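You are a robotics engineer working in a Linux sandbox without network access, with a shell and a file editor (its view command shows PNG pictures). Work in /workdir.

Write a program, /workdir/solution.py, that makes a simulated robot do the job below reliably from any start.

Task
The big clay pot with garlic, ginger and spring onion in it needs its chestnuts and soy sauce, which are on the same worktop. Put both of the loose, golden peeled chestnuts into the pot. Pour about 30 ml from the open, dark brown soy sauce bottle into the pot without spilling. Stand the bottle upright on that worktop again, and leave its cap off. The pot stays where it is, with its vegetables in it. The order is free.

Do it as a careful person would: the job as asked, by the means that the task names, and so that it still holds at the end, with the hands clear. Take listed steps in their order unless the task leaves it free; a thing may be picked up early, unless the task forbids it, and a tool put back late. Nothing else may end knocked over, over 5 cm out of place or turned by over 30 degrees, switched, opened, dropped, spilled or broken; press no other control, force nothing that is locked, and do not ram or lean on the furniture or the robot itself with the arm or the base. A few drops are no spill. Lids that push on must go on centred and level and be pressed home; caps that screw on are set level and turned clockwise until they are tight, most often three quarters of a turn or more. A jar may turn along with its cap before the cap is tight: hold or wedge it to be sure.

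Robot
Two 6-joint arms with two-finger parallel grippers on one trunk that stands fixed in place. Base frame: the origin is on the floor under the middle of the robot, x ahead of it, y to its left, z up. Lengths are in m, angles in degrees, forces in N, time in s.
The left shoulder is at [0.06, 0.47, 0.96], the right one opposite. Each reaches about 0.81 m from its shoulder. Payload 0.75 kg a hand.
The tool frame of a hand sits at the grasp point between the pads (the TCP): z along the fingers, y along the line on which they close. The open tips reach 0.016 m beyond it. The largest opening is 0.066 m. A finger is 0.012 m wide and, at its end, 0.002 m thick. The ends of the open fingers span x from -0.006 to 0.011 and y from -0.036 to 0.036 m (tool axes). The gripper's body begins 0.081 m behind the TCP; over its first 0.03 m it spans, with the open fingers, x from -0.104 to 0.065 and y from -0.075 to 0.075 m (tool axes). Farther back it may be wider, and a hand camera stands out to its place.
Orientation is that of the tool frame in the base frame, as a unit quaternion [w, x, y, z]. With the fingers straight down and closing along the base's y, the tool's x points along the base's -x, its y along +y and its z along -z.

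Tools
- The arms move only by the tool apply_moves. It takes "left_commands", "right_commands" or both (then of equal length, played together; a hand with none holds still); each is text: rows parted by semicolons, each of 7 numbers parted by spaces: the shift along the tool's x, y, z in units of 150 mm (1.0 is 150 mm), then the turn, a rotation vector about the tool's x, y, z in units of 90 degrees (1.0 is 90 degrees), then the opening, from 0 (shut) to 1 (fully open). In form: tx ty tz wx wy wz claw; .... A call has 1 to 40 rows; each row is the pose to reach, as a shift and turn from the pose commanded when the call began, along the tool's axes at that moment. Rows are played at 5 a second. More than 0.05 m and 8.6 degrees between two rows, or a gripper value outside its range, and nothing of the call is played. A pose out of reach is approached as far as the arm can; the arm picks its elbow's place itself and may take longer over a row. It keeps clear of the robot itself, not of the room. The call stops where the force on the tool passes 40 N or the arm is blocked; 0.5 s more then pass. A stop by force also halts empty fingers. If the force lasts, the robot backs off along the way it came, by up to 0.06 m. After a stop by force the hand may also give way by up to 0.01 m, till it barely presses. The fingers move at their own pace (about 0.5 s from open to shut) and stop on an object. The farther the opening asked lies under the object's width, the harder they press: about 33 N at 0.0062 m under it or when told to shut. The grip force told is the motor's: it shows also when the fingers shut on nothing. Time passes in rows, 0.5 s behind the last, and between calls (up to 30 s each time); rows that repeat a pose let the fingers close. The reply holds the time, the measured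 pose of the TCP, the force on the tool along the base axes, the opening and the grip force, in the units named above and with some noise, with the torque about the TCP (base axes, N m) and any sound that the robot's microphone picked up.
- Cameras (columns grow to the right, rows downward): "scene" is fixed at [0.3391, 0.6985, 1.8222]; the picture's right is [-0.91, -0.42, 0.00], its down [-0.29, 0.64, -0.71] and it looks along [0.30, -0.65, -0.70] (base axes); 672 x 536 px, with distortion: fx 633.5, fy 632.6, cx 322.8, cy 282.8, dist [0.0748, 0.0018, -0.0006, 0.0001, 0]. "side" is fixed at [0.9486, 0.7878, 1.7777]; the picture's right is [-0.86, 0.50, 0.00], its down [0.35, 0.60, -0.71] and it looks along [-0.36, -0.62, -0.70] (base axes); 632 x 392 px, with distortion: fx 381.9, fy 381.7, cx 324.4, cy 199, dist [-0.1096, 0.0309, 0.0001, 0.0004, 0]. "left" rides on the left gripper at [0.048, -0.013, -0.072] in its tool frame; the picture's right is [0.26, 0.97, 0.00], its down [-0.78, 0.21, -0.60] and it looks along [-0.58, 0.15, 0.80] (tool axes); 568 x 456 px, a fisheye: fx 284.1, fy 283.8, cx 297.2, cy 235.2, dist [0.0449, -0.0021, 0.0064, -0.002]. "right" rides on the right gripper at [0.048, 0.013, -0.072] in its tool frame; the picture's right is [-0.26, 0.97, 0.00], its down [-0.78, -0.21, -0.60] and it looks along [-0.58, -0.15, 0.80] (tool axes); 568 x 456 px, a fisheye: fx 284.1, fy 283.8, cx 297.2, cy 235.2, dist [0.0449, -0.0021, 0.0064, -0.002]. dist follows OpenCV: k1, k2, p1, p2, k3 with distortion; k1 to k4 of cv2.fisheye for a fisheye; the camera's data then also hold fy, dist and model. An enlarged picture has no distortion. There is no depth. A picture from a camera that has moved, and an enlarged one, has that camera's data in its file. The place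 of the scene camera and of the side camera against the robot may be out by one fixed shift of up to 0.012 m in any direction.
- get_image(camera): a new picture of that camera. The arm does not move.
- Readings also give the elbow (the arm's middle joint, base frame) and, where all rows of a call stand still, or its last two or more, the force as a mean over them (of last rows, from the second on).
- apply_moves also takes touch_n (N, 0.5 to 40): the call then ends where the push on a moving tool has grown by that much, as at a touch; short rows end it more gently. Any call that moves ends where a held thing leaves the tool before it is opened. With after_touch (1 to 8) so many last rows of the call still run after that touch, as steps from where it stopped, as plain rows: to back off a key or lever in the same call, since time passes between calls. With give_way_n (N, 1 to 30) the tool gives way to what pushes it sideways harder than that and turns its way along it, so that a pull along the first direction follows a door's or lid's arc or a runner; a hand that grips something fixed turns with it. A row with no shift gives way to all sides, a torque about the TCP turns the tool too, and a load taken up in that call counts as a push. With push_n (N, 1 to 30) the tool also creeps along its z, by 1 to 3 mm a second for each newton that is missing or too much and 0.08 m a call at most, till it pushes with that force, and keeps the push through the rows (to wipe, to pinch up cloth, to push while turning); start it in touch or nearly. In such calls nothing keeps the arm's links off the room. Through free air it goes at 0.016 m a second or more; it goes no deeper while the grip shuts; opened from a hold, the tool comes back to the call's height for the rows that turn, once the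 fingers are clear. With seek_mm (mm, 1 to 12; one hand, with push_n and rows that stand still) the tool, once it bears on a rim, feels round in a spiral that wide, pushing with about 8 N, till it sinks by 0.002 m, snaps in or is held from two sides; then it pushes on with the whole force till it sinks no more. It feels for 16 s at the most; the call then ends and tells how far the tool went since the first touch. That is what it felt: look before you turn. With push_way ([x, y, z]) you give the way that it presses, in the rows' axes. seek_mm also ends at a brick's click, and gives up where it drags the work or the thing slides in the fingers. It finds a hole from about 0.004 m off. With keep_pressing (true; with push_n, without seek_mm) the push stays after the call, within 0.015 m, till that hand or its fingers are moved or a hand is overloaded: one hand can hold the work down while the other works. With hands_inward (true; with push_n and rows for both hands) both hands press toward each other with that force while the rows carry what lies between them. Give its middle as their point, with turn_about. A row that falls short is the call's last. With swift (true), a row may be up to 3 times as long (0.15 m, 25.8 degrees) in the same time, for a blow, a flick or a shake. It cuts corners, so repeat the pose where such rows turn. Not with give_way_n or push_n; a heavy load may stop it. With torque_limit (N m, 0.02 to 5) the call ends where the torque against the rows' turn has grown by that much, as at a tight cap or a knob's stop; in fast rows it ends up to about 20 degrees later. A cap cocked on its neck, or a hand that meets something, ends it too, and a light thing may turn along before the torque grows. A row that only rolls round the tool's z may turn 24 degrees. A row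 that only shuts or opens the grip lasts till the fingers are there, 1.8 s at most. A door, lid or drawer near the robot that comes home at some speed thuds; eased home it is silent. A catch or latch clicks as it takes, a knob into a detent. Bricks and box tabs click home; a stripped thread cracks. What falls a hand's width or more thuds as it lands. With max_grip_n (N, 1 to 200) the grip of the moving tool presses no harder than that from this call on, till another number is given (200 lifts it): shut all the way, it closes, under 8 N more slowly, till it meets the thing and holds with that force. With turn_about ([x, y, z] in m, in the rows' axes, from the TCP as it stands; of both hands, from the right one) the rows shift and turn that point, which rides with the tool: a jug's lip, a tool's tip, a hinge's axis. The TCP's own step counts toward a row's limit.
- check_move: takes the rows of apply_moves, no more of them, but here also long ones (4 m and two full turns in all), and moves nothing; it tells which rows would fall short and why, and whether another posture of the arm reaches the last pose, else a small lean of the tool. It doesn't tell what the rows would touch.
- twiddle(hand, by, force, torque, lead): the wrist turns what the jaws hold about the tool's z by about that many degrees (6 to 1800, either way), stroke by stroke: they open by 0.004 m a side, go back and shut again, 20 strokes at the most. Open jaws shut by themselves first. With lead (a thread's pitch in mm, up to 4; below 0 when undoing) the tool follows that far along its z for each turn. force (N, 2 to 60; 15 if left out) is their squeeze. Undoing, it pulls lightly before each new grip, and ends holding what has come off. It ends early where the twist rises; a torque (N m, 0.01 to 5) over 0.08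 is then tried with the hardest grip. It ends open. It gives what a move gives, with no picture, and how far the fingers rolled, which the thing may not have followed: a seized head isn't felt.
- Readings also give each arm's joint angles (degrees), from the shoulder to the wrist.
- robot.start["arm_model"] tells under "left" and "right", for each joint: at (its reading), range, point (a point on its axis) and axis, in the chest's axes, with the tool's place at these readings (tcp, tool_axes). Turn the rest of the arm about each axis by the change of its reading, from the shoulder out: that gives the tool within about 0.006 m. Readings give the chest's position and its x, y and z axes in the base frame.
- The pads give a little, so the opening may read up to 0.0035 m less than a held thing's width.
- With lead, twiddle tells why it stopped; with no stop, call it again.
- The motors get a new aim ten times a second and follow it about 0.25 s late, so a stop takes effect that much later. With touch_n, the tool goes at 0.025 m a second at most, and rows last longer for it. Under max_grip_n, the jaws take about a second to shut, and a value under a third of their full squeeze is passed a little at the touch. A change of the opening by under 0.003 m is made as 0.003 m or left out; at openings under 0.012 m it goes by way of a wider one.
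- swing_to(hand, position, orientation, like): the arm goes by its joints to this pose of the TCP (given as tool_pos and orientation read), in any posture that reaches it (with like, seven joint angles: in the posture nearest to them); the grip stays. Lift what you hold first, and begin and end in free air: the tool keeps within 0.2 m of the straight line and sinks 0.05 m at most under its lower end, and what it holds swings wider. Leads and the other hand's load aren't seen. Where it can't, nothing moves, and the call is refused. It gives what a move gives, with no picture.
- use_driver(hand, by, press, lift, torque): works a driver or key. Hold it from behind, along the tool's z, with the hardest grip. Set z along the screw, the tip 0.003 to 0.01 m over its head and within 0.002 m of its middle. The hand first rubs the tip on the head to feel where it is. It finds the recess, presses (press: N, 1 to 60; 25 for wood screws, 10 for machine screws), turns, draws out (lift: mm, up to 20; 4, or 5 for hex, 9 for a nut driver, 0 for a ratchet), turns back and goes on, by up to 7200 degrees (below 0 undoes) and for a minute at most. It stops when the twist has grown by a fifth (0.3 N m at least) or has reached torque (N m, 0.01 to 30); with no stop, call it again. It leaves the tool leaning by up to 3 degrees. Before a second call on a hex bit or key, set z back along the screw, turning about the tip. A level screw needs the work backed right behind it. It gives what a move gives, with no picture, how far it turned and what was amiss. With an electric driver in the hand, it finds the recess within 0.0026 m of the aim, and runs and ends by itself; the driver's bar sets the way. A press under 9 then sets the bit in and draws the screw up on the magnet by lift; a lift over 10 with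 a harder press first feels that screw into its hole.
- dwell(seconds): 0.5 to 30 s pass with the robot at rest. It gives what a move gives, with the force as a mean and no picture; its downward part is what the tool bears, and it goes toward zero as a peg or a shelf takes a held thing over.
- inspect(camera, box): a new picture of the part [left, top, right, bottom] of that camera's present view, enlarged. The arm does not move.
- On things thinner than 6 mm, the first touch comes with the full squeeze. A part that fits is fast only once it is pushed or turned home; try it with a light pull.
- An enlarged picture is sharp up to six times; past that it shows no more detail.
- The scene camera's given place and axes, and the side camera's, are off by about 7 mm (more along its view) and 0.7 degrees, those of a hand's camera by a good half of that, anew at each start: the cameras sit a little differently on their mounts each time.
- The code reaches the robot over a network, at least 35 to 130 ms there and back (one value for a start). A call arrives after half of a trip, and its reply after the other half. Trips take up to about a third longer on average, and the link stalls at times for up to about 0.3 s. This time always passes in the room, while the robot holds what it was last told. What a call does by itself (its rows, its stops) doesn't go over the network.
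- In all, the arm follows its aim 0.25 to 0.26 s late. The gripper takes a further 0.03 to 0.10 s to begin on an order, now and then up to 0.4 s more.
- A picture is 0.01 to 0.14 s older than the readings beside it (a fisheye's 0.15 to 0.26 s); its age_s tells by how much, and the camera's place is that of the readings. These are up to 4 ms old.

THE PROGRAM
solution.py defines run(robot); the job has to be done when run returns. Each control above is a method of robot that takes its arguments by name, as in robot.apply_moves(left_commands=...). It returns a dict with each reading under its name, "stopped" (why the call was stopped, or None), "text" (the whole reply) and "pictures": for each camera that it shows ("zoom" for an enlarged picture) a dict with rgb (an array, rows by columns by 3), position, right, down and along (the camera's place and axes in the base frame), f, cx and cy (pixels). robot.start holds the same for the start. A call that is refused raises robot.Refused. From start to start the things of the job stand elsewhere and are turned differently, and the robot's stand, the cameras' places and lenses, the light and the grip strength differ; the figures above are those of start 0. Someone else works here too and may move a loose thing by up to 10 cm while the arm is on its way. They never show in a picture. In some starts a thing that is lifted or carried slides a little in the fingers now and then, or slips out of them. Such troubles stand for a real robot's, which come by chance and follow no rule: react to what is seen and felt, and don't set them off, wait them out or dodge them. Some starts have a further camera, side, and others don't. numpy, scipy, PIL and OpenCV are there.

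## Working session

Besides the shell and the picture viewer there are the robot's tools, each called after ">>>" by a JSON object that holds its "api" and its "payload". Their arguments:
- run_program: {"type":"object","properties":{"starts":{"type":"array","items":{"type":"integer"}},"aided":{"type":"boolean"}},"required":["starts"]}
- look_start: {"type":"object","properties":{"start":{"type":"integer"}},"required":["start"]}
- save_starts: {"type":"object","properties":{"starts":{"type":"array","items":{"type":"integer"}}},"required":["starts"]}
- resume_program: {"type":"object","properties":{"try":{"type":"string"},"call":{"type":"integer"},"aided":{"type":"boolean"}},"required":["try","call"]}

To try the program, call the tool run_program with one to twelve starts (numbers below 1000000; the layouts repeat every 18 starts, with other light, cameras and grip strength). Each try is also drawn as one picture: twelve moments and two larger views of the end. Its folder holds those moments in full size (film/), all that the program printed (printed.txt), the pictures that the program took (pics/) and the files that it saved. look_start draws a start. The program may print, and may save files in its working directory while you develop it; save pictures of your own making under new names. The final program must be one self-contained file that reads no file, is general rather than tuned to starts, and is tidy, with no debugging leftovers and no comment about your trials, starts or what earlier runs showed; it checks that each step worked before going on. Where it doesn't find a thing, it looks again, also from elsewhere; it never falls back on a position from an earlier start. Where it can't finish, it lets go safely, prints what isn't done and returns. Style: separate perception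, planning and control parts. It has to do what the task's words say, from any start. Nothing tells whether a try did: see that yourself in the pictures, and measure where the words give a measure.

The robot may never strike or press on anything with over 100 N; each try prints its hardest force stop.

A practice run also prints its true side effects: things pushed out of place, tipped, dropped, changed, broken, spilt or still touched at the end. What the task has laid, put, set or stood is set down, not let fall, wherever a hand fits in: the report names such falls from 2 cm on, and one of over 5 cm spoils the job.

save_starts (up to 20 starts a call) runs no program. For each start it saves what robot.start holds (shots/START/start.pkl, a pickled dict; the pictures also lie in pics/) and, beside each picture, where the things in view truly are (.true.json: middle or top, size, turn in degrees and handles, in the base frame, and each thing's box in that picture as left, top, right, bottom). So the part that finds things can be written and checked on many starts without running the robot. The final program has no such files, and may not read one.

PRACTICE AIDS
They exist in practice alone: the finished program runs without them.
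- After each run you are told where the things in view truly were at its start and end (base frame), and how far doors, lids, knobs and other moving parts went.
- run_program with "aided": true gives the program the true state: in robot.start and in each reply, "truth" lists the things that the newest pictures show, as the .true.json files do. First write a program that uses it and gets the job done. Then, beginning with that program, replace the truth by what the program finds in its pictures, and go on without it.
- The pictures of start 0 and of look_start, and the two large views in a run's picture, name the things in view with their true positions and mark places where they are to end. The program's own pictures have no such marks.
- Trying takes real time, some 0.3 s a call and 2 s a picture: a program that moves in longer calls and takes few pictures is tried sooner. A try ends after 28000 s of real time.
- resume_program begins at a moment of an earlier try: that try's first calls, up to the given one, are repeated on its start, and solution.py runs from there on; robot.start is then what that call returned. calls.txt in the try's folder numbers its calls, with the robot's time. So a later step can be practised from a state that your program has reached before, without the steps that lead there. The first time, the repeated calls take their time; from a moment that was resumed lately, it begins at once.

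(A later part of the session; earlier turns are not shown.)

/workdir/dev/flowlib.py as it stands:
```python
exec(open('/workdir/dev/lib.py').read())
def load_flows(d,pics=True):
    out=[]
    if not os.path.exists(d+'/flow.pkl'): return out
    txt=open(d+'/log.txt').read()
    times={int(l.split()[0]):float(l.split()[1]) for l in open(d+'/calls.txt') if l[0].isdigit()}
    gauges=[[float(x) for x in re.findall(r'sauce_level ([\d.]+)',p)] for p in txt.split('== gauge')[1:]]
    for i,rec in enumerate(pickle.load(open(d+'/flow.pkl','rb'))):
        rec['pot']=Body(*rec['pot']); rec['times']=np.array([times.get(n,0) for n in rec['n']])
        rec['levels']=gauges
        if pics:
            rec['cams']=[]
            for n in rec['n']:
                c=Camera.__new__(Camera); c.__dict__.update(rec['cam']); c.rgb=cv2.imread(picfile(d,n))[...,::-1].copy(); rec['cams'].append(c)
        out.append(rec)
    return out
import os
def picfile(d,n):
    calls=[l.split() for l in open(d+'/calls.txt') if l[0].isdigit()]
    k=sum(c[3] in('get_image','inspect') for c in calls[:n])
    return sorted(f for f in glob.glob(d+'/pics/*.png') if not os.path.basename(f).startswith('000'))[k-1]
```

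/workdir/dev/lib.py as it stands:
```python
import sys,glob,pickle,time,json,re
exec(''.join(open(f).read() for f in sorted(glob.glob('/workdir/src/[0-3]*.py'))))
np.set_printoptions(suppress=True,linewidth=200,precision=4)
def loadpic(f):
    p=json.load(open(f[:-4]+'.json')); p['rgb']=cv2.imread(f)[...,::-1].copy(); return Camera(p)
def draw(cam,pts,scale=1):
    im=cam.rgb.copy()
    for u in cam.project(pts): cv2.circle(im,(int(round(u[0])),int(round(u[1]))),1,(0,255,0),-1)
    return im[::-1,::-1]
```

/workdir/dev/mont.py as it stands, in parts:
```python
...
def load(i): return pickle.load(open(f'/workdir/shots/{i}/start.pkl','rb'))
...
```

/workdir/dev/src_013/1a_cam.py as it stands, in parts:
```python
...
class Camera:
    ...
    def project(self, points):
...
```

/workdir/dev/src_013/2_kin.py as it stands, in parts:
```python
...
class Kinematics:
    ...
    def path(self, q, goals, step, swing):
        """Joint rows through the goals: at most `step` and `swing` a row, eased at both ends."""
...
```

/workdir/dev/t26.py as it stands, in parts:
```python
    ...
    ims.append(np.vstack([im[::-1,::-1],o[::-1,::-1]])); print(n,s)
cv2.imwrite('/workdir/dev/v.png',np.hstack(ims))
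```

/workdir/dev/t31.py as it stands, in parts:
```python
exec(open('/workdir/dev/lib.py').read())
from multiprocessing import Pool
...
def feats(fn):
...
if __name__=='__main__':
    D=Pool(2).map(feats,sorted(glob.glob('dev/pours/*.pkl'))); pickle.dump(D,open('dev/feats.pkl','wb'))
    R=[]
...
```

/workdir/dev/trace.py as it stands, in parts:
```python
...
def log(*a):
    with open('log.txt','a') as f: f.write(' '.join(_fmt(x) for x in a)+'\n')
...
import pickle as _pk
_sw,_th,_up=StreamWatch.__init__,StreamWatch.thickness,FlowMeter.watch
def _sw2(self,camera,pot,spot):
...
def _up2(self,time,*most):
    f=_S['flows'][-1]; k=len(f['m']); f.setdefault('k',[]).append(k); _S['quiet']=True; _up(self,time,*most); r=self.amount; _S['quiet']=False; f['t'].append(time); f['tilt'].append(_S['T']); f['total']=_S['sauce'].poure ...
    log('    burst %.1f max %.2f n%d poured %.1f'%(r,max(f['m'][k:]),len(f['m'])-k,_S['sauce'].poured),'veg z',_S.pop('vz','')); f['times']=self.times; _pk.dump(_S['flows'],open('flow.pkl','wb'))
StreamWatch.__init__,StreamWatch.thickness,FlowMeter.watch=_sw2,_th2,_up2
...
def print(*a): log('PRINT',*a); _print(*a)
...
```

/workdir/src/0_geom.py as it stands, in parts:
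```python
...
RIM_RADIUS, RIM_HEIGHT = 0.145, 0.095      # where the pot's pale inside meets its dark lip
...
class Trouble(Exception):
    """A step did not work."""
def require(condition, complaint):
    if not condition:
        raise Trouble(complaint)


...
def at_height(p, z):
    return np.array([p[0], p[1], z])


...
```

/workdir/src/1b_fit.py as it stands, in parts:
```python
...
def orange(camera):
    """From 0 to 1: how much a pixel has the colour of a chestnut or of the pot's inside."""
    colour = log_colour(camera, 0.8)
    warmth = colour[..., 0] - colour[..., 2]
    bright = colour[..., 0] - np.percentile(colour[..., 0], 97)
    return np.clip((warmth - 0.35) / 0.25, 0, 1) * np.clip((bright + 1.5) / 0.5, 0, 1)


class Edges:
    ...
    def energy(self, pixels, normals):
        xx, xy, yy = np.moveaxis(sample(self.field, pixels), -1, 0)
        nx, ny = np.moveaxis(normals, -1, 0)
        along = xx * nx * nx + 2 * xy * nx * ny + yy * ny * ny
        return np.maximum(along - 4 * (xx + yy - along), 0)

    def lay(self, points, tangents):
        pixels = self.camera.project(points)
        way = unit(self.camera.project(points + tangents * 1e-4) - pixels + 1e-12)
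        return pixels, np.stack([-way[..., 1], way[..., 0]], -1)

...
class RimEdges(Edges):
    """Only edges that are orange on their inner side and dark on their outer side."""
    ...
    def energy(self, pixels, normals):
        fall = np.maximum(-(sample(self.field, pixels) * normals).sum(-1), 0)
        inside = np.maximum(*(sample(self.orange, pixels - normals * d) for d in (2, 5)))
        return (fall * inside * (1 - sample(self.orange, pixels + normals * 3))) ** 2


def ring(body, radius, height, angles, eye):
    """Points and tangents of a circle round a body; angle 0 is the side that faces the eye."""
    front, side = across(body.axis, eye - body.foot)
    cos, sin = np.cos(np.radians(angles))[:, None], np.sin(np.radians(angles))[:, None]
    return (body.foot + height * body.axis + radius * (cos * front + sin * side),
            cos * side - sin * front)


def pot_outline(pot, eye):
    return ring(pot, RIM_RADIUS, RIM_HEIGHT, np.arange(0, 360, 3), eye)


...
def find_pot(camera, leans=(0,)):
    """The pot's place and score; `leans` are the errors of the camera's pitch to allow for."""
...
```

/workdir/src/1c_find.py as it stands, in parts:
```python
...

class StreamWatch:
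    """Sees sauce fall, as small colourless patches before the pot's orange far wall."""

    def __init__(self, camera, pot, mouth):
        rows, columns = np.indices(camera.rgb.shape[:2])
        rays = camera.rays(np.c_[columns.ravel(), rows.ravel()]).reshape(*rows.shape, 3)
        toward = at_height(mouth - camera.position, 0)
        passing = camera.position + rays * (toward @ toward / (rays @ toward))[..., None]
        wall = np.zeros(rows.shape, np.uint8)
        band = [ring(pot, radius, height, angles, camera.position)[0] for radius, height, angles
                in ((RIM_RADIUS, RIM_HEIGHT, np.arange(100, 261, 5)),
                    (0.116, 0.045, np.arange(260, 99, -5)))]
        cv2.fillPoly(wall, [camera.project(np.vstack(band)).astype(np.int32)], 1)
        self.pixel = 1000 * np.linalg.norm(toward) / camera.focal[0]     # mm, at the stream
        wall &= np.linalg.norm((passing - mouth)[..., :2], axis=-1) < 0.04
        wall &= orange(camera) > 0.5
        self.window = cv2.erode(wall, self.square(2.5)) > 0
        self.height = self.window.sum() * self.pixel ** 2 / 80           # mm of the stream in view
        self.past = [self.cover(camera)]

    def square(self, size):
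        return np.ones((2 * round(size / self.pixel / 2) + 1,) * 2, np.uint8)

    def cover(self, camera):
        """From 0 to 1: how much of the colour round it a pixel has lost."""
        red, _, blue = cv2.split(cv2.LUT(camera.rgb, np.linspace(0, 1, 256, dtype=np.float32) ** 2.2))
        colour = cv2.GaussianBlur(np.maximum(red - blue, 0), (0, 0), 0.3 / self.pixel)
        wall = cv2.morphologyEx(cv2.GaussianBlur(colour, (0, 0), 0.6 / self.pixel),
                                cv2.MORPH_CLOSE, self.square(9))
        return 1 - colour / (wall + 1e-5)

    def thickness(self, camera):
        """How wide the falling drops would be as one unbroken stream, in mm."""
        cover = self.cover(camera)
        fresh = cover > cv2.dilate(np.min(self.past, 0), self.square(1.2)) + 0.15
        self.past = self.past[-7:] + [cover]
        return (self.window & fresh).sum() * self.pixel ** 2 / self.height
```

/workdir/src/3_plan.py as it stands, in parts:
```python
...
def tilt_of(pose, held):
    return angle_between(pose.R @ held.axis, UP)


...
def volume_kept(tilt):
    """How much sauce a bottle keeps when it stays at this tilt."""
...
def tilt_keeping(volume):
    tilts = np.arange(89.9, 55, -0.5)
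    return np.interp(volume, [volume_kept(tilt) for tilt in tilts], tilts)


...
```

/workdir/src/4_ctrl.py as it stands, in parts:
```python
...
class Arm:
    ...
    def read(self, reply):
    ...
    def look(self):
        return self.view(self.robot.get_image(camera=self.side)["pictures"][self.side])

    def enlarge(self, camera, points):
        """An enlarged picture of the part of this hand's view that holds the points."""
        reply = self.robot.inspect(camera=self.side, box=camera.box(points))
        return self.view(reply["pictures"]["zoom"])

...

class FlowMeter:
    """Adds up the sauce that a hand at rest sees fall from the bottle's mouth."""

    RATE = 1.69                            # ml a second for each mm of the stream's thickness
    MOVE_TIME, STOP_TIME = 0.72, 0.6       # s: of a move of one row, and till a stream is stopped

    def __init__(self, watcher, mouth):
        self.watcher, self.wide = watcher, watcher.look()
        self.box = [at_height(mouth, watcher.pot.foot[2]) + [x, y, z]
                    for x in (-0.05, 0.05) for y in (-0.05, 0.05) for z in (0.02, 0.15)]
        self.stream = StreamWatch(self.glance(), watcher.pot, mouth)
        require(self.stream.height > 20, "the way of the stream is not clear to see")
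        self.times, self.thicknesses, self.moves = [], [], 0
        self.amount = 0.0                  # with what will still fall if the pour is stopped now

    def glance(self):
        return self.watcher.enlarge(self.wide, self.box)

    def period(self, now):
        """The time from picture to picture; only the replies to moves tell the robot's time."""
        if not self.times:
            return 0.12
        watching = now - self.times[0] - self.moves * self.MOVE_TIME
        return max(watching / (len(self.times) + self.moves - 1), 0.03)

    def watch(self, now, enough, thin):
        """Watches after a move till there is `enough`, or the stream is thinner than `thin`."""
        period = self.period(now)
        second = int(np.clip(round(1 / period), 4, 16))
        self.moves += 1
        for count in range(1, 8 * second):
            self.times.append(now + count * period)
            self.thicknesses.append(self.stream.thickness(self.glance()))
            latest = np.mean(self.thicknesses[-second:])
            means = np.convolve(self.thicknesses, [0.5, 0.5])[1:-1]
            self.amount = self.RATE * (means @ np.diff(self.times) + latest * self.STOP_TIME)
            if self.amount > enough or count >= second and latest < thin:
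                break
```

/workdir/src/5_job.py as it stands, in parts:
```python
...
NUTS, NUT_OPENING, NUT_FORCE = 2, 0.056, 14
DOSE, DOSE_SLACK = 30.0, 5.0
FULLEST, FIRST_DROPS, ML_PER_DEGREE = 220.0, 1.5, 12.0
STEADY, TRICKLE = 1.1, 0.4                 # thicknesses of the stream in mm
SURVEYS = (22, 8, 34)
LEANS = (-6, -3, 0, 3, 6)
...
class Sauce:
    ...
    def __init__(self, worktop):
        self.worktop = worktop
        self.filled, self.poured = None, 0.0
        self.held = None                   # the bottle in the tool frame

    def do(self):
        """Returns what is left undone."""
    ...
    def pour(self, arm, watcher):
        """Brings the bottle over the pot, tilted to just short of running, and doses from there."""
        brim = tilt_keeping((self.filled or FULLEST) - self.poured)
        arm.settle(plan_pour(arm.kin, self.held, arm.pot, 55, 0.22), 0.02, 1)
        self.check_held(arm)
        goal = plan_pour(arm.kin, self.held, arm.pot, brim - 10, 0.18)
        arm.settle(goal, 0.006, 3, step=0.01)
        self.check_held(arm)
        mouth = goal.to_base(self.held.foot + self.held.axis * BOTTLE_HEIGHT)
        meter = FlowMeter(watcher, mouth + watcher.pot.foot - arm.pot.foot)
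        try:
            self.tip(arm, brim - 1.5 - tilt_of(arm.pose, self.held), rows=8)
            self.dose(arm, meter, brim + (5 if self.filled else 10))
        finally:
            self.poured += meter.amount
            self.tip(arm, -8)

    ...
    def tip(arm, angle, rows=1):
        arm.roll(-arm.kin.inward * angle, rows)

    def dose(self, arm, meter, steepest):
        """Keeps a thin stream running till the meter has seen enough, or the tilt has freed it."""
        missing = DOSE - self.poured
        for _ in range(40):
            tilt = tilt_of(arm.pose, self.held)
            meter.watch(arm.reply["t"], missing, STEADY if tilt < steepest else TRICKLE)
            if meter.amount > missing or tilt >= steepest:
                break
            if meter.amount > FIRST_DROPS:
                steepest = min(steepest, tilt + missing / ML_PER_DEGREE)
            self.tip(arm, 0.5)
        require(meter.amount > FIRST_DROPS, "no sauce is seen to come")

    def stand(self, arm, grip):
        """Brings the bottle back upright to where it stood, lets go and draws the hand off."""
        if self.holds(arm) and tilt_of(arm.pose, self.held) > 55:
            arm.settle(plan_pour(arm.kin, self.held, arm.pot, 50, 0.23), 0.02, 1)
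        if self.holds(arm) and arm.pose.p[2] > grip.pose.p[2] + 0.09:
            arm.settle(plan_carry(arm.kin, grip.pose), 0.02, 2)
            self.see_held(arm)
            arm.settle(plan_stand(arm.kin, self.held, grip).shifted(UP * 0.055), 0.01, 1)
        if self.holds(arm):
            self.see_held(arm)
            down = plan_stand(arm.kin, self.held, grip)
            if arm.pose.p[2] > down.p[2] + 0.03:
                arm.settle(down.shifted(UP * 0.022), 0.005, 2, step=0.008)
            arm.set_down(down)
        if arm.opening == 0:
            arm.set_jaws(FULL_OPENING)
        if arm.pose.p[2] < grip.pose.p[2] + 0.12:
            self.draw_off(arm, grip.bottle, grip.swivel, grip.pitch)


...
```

```bash
cd /workdir && cat > dev/t33.py <<'E'
exec(open('/workdir/dev/lib.py').read())
D=[r for r in pickle.load(open('dev/feats.pkl','rb')) if r['V0']-r['V1']>12]
W,H=600,220; im=np.full((H*((len(D)+2)//3),W*3,3),255,np.uint8)
for n,r in enumerate(D):
    t=r['t']; q=1.46*r['F'][:,1]+3.15*r['F'][:,3]; P=np.r_[0,np.cumsum((q[1:]+q[:-1])/2*np.diff(t))]
    mt,mT=np.array(r['moves']).T; got=r['V0']-r['V1']
    ox,oy=n%3*W,n//3*H; t1=t[-1]+1.5; t0=t1-30
    X=lambda x:int(ox+max(x-t0,0)/30*(W-10)); Y=lambda v:int(oy+H-5-np.clip(v,-5,70)*3)
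    th=mT[np.maximum(np.searchsorted(mt,t)-1,0)]
    free=np.array([r['V0']-volume_kept(a) for a in th]); top=free.max()
    free=free-top+got+8
    cv2.polylines(im,[np.array([(X(a),Y(b)) for a,b in zip(t,P)])],False,(0,0,0))
    cv2.polylines(im,[np.array([(X(a),Y(b)) for a,b in zip(t,free)])],False,(0,0,255))
    qs=np.array([q[abs(t-a)<.6].mean() for a in t])
    cv2.polylines(im,[np.array([(X(a),Y(b*5)) for a,b in zip(t,qs)])],False,(0,160,0))
    cv2.line(im,(X(t1-2),Y(got)),(X(t1),Y(got)),(255,0,0))
    cv2.putText(im,'%s V0 %.0f got %.1f meter %.1f top %.1f'%(r['d'],r['V0'],got,P[-1],top),(ox+5,oy+14),0,.45,(255,0,0))
cv2.imwrite('/workdir/dev/v.png',im)
E
python3 dev/t33.py
```

```text
(no output)
```

View /workdir/dev/v.png

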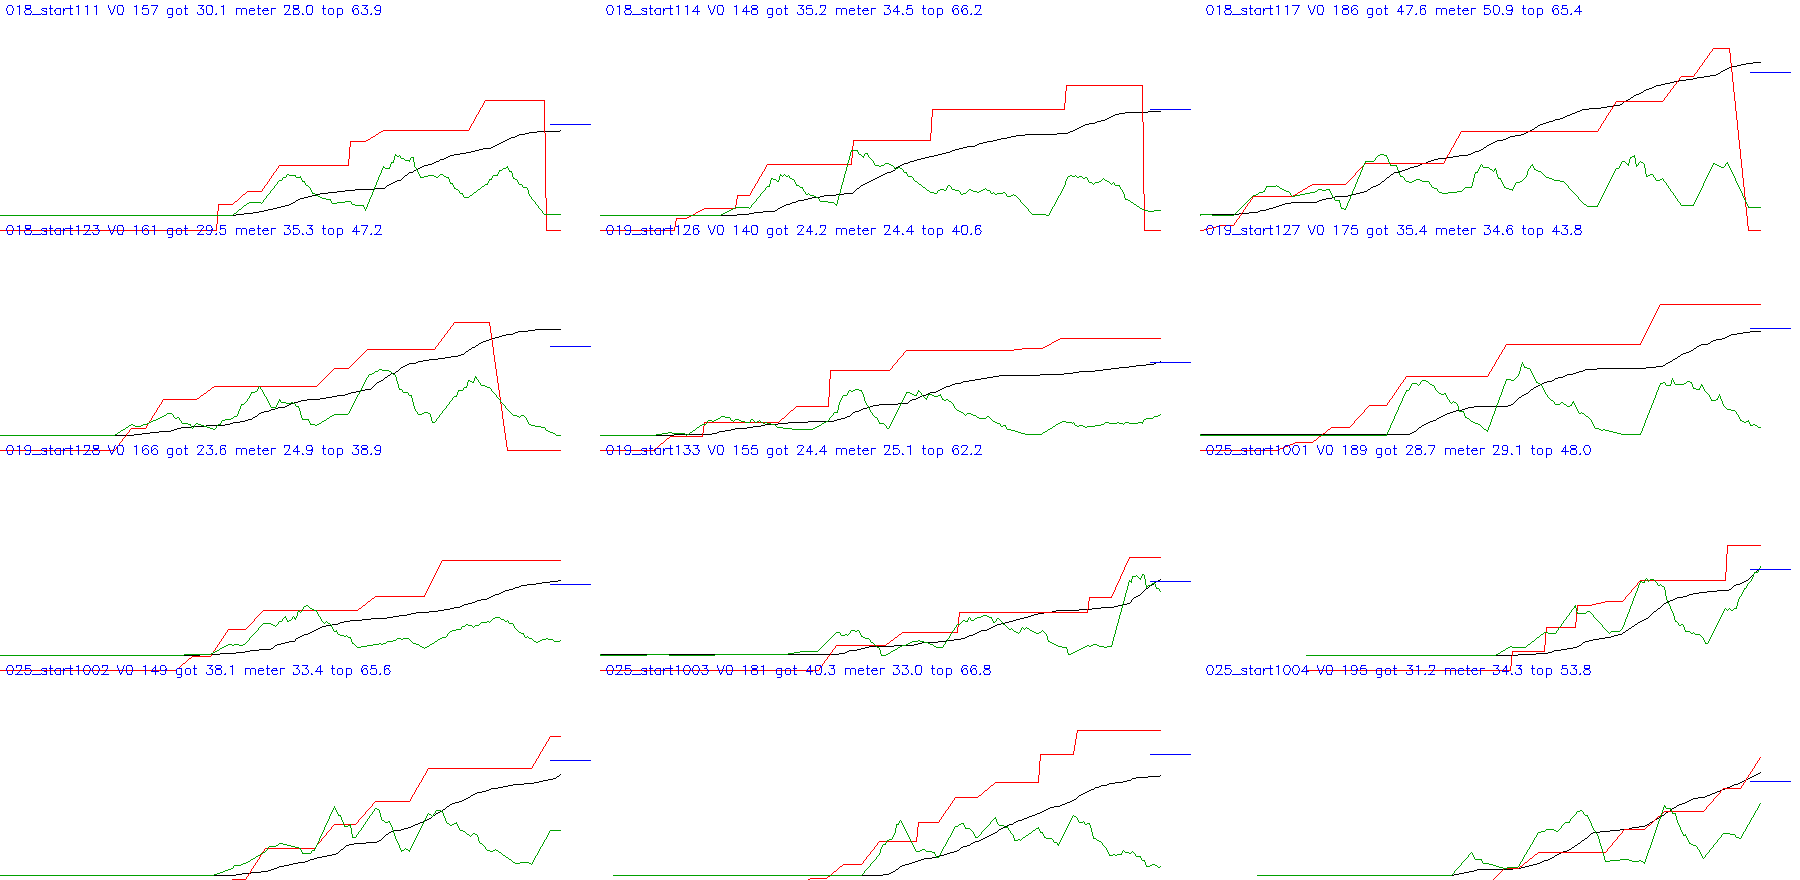

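```bash
cd /workdir && cat > dev/t34.py <<'E'
exec(open('/workdir/dev/lib.py').read())
D=[r for r in pickle.load(open('dev/feats.pkl','rb')) if r['V0']-r['V1']>12]
def prep(r):
    t=r['t']; q=1.46*r['F'][:,1]+3.15*r['F'][:,3]; P=np.r_[0,np.cumsum((q[1:]+q[:-1])/2*np.diff(t))]
    mt,mT=np.array(r['moves']).T
    ts=np.arange(t[0],t[-1]+2,.1); th=mT[np.maximum(np.searchsorted(mt-.35,ts)-1,0)]
    keep={a:volume_kept(a) for a in set(th)}
    free=np.array([r['V0']-keep[a] for a in th])
    tail=0 if th[np.searchsorted(ts,t[-1])-1]<th.max()-2 else q[t>t[-1]-1].mean()*.6
    return ts,free,np.interp(ts,t,P),P[-1]+tail,r['V0']-r['V1']
X=[prep(r) for r in D]
offs=np.arange(-15,50,.25)
def model(free,tau,g=1):
    P=np.zeros(len(offs)); out=[]
    for f in free: P=P+np.maximum(g*(f-offs)-P,0)*.1/tau; out.append(P)
    return np.array(out)
y=np.array([x[4] for x in X]); m=np.array([x[3] for x in X]); print('meter',(m-y).round(0),np.std(m-y).round(2))
for tau in (1.5,2.5,3.5,5):
  for mark in (2,4,8,12):
    e=[]
    for ts,free,P,Pend,got in X:
        M=model(free,tau); k=np.argmax(P>mark); j=np.argmin(abs(M[k]-P[k])); e.append(M[-1,j])
    e=np.array(e); A=np.c_[m,e]; x=np.linalg.lstsq(A,y,rcond=None)[0]
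    print(tau,mark,'model',(e-y).round(0),np.std(e-y).round(2),'blend',x.round(2),np.std(A@x-y).round(2))
E
python3 dev/t34.py
```

```text
meter [-2. -1.  3.  6.  1. -0.  2.  4.  4. -3. -7.  6.] 3.62
1.5 2 model [ 0. -6.  1. -2.  7. -8. -3.  5.  0. -1.  0.  4.] 4.0 blend [0.56 0.43] 3.02
1.5 4 model [-2. -4.  3. -4.  7. -5. -1.  3. -2.  0.  1.  3.] 3.52 blend [0.47 0.51] 2.65
1.5 8 model [-3. -4.  0. -1. -3. -2.  2.  2. -2.  0. -3.  4.] 2.42 blend [0.12 0.89] 2.42
1.5 12 model [-7. -3.  2.  3. -4. -5.  4.  4. -2. -3. -3.  7.] 4.15 blend [0.73 0.25] 3.51
2.5 2 model [-0. -5. -1. -2.  7. -7. -1.  3. -1. -1.  0.  2.] 3.44 blend [0.46 0.53] 2.69
2.5 4 model [-2. -3.  1. -5.  8. -4.  0.  2. -3. -0.  1.  1.] 3.13 blend [0.43 0.57] 2.26
2.5 8 model [-3. -3. -2. -2.  0. -1.  3.  0. -3. -0. -2.  3.] 1.94 blend [0.11 0.92] 1.89
2.5 12 model [-6. -1.  0.  1. -2. -4.  4.  2. -2. -2. -2.  6.] 3.22 blend [0.35 0.64] 3.06
3.5 2 model [-1. -4. -2. -2.  7. -6. -1.  2. -3. -2. -0.  0.] 3.27 blend [0.44 0.57] 2.49
3.5 4 model [-2. -2. -1. -6.  8. -3.  0. -0. -3. -1.  1. -0.] 3.11 blend [0.43 0.57] 2.09
3.5 8 model [-3. -3. -3. -2.  2. -1.  3. -1. -4. -1. -2.  1.] 2.14 blend [0.22 0.81] 1.91
3.5 12 model [-6. -1. -1.  0. -1. -3.  4.  1. -2. -2. -2.  5.] 2.83 blend [0.25 0.76] 2.72
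5 2 model [-3. -4. -4. -2.  7. -6. -2.  1. -4. -2. -2. -2.] 3.24 blend [0.43 0.59] 2.42
5 4 model [-3. -2. -2. -7.  8. -3.  0. -2. -4. -2. -1. -2.] 3.26 blend [0.46 0.56] 2.1
5 8 model [-4. -3. -5. -3.  4. -1.  4. -2. -4. -2. -3. -0.] 2.66 blend [0.34 0.69] 2.12
5 12 model [-6. -1. -2. -1.  1. -3.  4.  0. -2. -2. -2.  3.] 2.67 blend [0.24 0.78] 2.52
```

```bash
cd /workdir && python3 - <<'E'
import re
p='src/1c_find.py'; s=open(p).read()
i=s.index('class StreamWatch:')
s=s[:i]+'''class StreamWatch:
    """Sees sauce fall, as small colourless patches before the pot's orange far wall."""

    LINEAR = np.linspace(0, 1, 256, dtype=np.float32) ** 2.2
    FAINT, DARK = 1.46, 4.6                # ml a second for each mm of mean width that drops cover

    def __init__(self, camera, pot, mouth):
        rows, columns = np.indices(camera.rgb.shape[:2])
        rays = camera.rays(np.c_[columns.ravel(), rows.ravel()]).reshape(*rows.shape, 3)
        toward = at_height(mouth - camera.position, 0)
        passing = camera.position + rays * (toward @ toward / (rays @ toward))[..., None]
        wall = np.zeros(rows.shape, np.uint8)
        band = [ring(pot, radius, height, angles, camera.position)[0] for radius, height, angles
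                in ((RIM_RADIUS, RIM_HEIGHT, np.arange(100, 261, 5)),
                    (0.116, 0.045, np.arange(260, 99, -5)))]
        cv2.fillPoly(wall, [camera.project(np.vstack(band)).astype(np.int32)], 1)
        self.pixel = 1000 * np.linalg.norm(toward) / camera.focal[0]     # mm, at the stream
        wall &= np.linalg.norm((passing - mouth)[..., :2], axis=-1) < 0.04
        wall &= orange(camera) > 0.5
        wall = cv2.erode(wall, self.patch(2.5, 2.5))
        self.height = wall.sum() * self.pixel ** 2 / 80                  # mm of the stream in view
        require(self.height > 20, "the way of the stream is not clear to see")
        left, top, width, height = cv2.boundingRect(cv2.dilate(wall, self.patch(20, 20)))
        self.part = np.s_[top:top + height, left:left + width]
        self.window = wall[self.part] > 0
        self.past = [self.dullness(camera)]

    def patch(self, height, width):
        return np.ones([2 * round(mm / self.pixel / 2) + 1 for mm in (height, width)], np.uint8)

    def dullness(self, camera):
        red, _, blue = cv2.split(cv2.LUT(camera.rgb[self.part], self.LINEAR))
        colour = cv2.GaussianBlur(red - blue, (0, 0), 0.5 / self.pixel, sigmaY=0.9 / self.pixel)
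        return -np.log(np.maximum(colour, 0) + 0.02 * abs(np.median(colour)) + 1e-6)

    def flow(self, camera):
        """The ml a second that fall in this picture."""
        dullness = self.dullness(camera)
        loss = dullness - np.median(self.past, 0)
        self.past = self.past[-6:] + [dullness]
        broad = cv2.morphologyEx(loss, cv2.MORPH_OPEN, self.patch(0, 14))     # steam and shadows
        loss -= cv2.blur(broad, self.patch(1, 5).T.shape)
        cover = 1 - np.exp(np.median(loss[self.window]) - loss)
        peak = cv2.dilate(cover, self.patch(3, 3))
        drops = peak[self.window & (peak > 0.17) & (cover > 0.55 * peak)]
        return np.where(drops > 0.65, self.DARK, self.FAINT).sum() * self.pixel ** 2 / self.height


'''
open(p,'w').write(s)

p='src/4_ctrl.py'; s=open(p).read()
i=s.index('class FlowMeter:')
s=s[:i]+'''class FlowMeter:
    """Keeps count of the sauce poured, in two ways that have different errors.

    One adds up the drops that a hand at rest sees fall.  The other takes from the first of
    them the tilt at which the sauce runs over, and works out what more tilt has freed since.
    """

    MOVE_TIME, STOP_TIME = 0.72, 0.6       # s: of a move of one row, and till a stream is stopped
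    ML_PER_DEGREE, DRAIN_TIME = 13.6, 3.0
    FIRST_ML, STEADY_FLOW = 6.0, 1.9

    def __init__(self, watcher, mouth):
        self.watcher, self.wide = watcher, watcher.look()
        self.box = [at_height(mouth, watcher.pot.foot[2]) + [x, y, z]
                    for x in (-0.05, 0.05) for y in (-0.05, 0.05) for z in (0.02, 0.15)]
        self.stream = StreamWatch(self.glance(), watcher.pot, mouth)
        self.times, self.flows, self.moves = [], [], 0
        self.brims = np.arange(50, 100, 0.02)      # tilts at which the sauce may run over,
        self.drained = np.zeros_like(self.brims)   # what has run out for each of them,
        self.brim = -1                             # and the index of the one that fits
        self.seen = 0.0
        self.amount = 0.0                  # with what will still fall if the pour is stopped now

    @property
    def running(self):
        return self.seen > self.FIRST_ML

    def glance(self):
        return self.watcher.enlarge(self.wide, self.box)

    def period(self, now):
        """The time from picture to picture; only the replies to moves tell the robot's time."""
        if not self.times:
            return 0.12
        watching = now - self.times[0] - self.moves * self.MOVE_TIME
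        return max(watching / (len(self.times) + self.moves - 1), 0.03)

    def count(self, time, flow, tilt):
        if self.times:
            span = max(time - self.times[-1], 0)
            freed = np.maximum(self.ML_PER_DEGREE * (tilt - self.brims) - self.drained, 0)
            self.drained += freed * (1 - np.exp(-span / self.DRAIN_TIME))
            was_running = self.running
            self.seen += span * (flow + self.flows[-1]) / 2
            if not was_running:
                self.brim = np.abs(self.drained - self.seen).argmin()
        self.times.append(time)
        self.flows.append(flow)

    def watch(self, now, tilt, enough):
        """Watches after a move till there is `enough`, or the stream thins out."""
        period = self.period(now)
        second = int(np.clip(round(1 / period), 4, 16))
        self.moves += 1
        for count in range(1, 8 * second):
            self.count(now + count * period, self.stream.flow(self.glance()), tilt)
            flow = np.mean(self.flows[-second:])
            self.amount = 0.4 * self.seen + 0.6 * self.drained[self.brim] + flow * self.STOP_TIME
            if self.amount > enough or count >= second and flow < self.STEADY_FLOW:
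                break


'''
open(p,'w').write(s)
E
python3 - <<'E'
exec(open('/workdir/dev/lib.py').read())
for v in (195,180,165,150,135,115):
    a=tilt_keeping(v); print(v,round(a,1),round((volume_kept(a)-volume_kept(a+2.5))/2.5,2))
E
cat dev/lib.py; cat dev/t26.py
```

```text
195 80.4 14.11
180 81.5 14.51
165 82.5 14.71
150 83.6 14.76
135 84.6 14.68
115 85.9 14.37
import sys,glob,pickle,time,json,re
exec(''.join(open(f).read() for f in sorted(glob.glob('/workdir/src/[0-3]*.py'))))
np.set_printoptions(suppress=True,linewidth=200,precision=4)
def loadpic(f):
    p=json.load(open(f[:-4]+'.json')); p['rgb']=cv2.imread(f)[...,::-1].copy(); return Camera(p)
def draw(cam,pts,scale=1):
    im=cam.rgb.copy()
    for u in cam.project(pts): cv2.circle(im,(int(round(u[0])),int(round(u[1]))),1,(0,255,0),-1)
    return im[::-1,::-1]
exec(open('/workdir/dev/flowlib.py').read())
d='/workdir/runs/'+sys.argv[1]; ims=[]
for n in map(int,sys.argv[2:]):
    cam=loadpic(picfile(d,n)); pot,s=find_pot(cam,(-6,-3,0,3,6)); e=RimEdges(cam); pts,tg=pot_outline(pot,cam.position); px,nm=e.lay(pts,tg); en=e.energy(px,nm); v=en/(en+e.FAIR**2)
    im=cam.rgb[...,::-1].copy(); o=np.repeat((orange(cam)*255).astype(np.uint8)[...,None],3,2)
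    for p,a in zip(px,v): cv2.circle(o,(int(p[0]),int(p[1])),2,(0,int(255*a),int(255-255*a)),-1)
    ims.append(np.vstack([im[::-1,::-1],o[::-1,::-1]])); print(n,s)
cv2.imwrite('/workdir/dev/v.png',np.hstack(ims))
```

```bash
cd /workdir && python3 - <<'E'
p='src/4_ctrl.py'; s=open(p).read()
s=s.replace("ML_PER_DEGREE, DRAIN_TIME = 13.6, 3.0","ML_PER_DEGREE, DRAIN_TIME = 14.5, 3.0")
open(p,'w').write(s)
p='src/5_job.py'; s=open(p).read()
s=s.replace('''DOSE, DOSE_SLACK = 30.0, 5.0
FULLEST, FIRST_DROPS, ML_PER_DEGREE = 220.0, 1.5, 12.0
STEADY, TRICKLE = 1.1, 0.4                 # thicknesses of the stream in mm
''','''DOSE, DOSE_SLACK, FULLEST = 30.0, 5.0, 220.0
''')
s=s.replace('''        self.held = None                   # the bottle in the tool frame
''','''        self.held = None                   # the bottle in the tool frame
        self.dry_tilt = 4.5                # how far past the brim it may be tilted with no stream
''')
s=s.replace('''            self.dose(arm, meter, brim + (5 if self.filled else 10))
''','''            self.dose(arm, meter, brim + self.dry_tilt + (0 if self.filled else 5))
''')
i=s.index('    def dose(self'); j=s.index('    def stand(self')
s=s[:i]+'''    def dose(self, arm, meter, steepest):
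        """Tilts on in small steps, to keep a thin stream running till there is enough."""
        missing = DOSE - self.poured
        for _ in range(40):
            tilt = tilt_of(arm.pose, self.held)
            meter.watch(arm.reply["t"], tilt, missing)
            if meter.amount > missing:
                return
            if tilt > steepest and not meter.running:
                break
            self.tip(arm, 0.5)
        self.dry_tilt += 1.5
        raise Trouble("it is not seen to run")

'''+s[j:]
open(p,'w').write(s)
p='dev/trace.py'; s=open(p).read()
s=s.replace("StreamWatch.thickness","StreamWatch.flow").replace("log('    burst %.1f max","log('    seen %.1f model %.1f'%(self.seen,self.drained[self.brim]),'burst %.1f max")
open(p,'w').write(s)
E
grep -n "face_pot\|find_pot\|PRINT" runs/025_start1004/log.txt | head -30; grep -h "find_pot" runs/0{1[1-9],2}*/log.txt | sed 's/.*), \([0-9.]*\)).*/\1/' | python3 -c "
import sys,numpy as np
v=np.array([float(x) for x in sys.stdin]); print(len(v),np.histogram(v,np.arange(0,1.05,.05))[0])"
grep -h "refind_pot" runs/0{1[1-9],2}*/log.txt | sed 's/.*), \([0-9.]*\)).*/\1/' | python3 -c "
import sys,numpy as np
v=np.array([float(x) for x in sys.stdin]); print(len(v),np.histogram(v,np.arange(0,1.05,.05))[0])"
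```

```text
1:    find_pot (Body([ 0.6199 -0.025   0.8689] ax [-0.4  0.1]), 0.8627) 
2:    find_pot (Body([ 0.6241 -0.0379  0.8946] ax [0.  0.1]), 0.9349) 
9:    find_pot (Body([ 0.6053 -0.0455  0.9141] ax [0.1 1.6]), 0.8755) 
41:    find_pot (Body([ 0.6127 -0.0342  0.9087] ax [-1.2  1.8]), 0.6287) 
76:    find_pot (Body([ 0.6133 -0.0185  0.9169] ax [-0.7 -0.2]), 0.4538) 
79:    find_pot (Body([ 0.6116 -0.0141  0.9166] ax [-1.1 -0.1]), 0.4825) 
82:    find_pot (Body([ 0.6126 -0.0209  0.9192] ax [0.4 0.3]), 0.4326) 
83:PRINT chestnut: the pot's rim is not clear to see
89:    find_pot (Body([ 0.6128 -0.0162  0.9165] ax [-0.8 -0.3]), 0.4751) 
92:    find_pot (Body([ 0.611  -0.0149  0.9166] ax [-1.  -0.1]), 0.4821) 
95:    find_pot (Body([ 0.6131 -0.0202  0.9188] ax [0.3 0.2]), 0.4244) 
96:PRINT chestnut: the pot's rim is not clear to see
102:    find_pot (Body([ 0.6129 -0.0161  0.9157] ax [-0.9 -0.3]), 0.4783) 
105:    find_pot (Body([ 0.611  -0.015   0.9173] ax [-1.  -0.1]), 0.4708) 
108:    find_pot (Body([ 0.6141 -0.019   0.9183] ax [-0.  -0.1]), 0.4261) 
109:PRINT chestnut: the pot's rim is not clear to see
115:    find_pot (Body([ 0.6123 -0.0168  0.9158] ax [-0.8 -0.2]), 0.4832) 
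118:    find_pot (Body([ 0.6117 -0.0148  0.9176] ax [-1.2 -0.1]), 0.4666) 
121:    find_pot (Body([ 0.614  -0.0192  0.9185] ax [0.  0.1]), 0.4289) 
122:PRINT chestnut: the pot's rim is not clear to see
128:    find_pot (Body([ 0.6121 -0.0169  0.9165] ax [-0.7 -0.2]), 0.4747) 
131:    find_pot (Body([ 0.6108 -0.0149  0.9164] ax [-0.9 -0. ]), 0.4797) 
134:    find_pot (Body([ 0.6133 -0.0202  0.9191] ax [0.3 0.2]), 0.4249) 
135:PRINT chestnut: the pot's rim is not clear to see
141:    find_pot (Body([ 0.6129 -0.016   0.9159] ax [-1.  -0.3]), 0.4822) 
144:    find_pot (Body([ 0.6107 -0.0148  0.9175] ax [-1.  -0.1]), 0.4679) 
147:    find_pot (Body([ 0.6141 -0.0192  0.9188] ax [-0. -0.]), 0.4137) 
148:PRINT chestnut: the pot's rim is not clear to see
154:    find_pot (Body([ 0.6121 -0.0168  0.9165] ax [-0.7 -0.3]), 0.4692) 
157:    find_pot (Body([ 0.6106 -0.0153  0.917 ] ax [-0.9 -0.1]), 0.4652) 
539 [ 0  0  0  0  0  4  1  2 19 31  5 41 60 43 56 86 98 64 29  0]
85 [ 0  0  0  0  0  0  0  2  6  6  2  3  2  4  2 24 26  8  0  0]
```

```bash
cd /workdir && cat > dev/t35.py <<'E'
# lists the hand pictures that find_pot was run on
exec(open('/workdir/dev/flowlib.py').read())
out=[]
for d in sorted(glob.glob('runs/01[4-9]*')+glob.glob('runs/02*')):
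    if not os.path.exists(d+'/log.txt'): continue
    n=None
    for l in open(d+'/log.txt'):
        m=re.match(r' #(\d+) get_image (\w+)',l)
        if m: n=int(m.group(1))
        m=re.match(r'\s+(re)?find_pot .*, ([\d.]+)\)',l)
        if m and n: out.append((d,n,bool(m.group(1)),float(m.group(2))))
pickle.dump(out,open('dev/rims.pkl','wb')); print(len(out))
print([(d[5:],n,r,s) for d,n,r,s in out if s<.56 and '1004' not in d])
E
python3 dev/t35.py
```

```text
375
[('014_start110', 44, True, 0.4391), ('014_start110', 93, True, 0.4533), ('014_start111', 28, True, 0.4774), ('014_start111', 52, True, 0.4842), ('014_start122', 38, False, 0.5515), ('014_start122', 41, True, 0.4242), ('014_start122', 96, True, 0.4159), ('015_start117', 4, False, 0.5526), ('017_start117', 4, False, 0.5501), ('019_start126', 48, True, 0.5032), ('019_start126', 98, True, 0.4797), ('019_start127', 27, True, 0.4859), ('019_start127', 56, True, 0.5241), ('019_start128', 47, True, 0.3928), ('019_start128', 92, True, 0.4243), ('019_start133', 22, False, 0.5433), ('023_start117', 4, False, 0.5588), ('025_start1003', 41, True, 0.3904), ('025_start1003', 86, True, 0.4203)]
```

```bash
cd /workdir && cat > dev/t36.py <<'E'
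exec(open('/workdir/dev/flowlib.py').read())
items=[('025_start1004',[n for d,n,r,s in pickle.load(open('dev/rims.pkl','rb')) if '1004' in d][3]),('025_start1003',41),('015_start117',4),('019_start133',22)]
ims=[]
for d,n in items:
    cam=loadpic(picfile('runs/'+d,n)); pot,s=find_pot(cam,(-6,-3,0,3,6)); e=RimEdges(cam); pts,tg=pot_outline(pot,cam.position); px,nm=e.lay(pts,tg); en=e.energy(px,nm); v=en/(en+e.FAIR**2)
    im=cam.rgb[...,::-1].copy(); o=np.repeat((orange(cam)*255).astype(np.uint8)[...,None],3,2)
    for p,a in zip(px,v): cv2.circle(o,(int(p[0]),int(p[1])),2,(0,int(255*a),int(255-255*a)),-1)
    ims.append(cv2.resize(np.vstack([im[::-1,::-1],o[::-1,::-1]]),(500,800))); print(n,s)
cv2.imwrite('/workdir/dev/v.png',np.hstack(ims))
E
python3 dev/t36.py
```

```text
41 0.48230236325709064
41 0.4048052778594486
4 0.5505098516091301
22 0.5434080561226668
```

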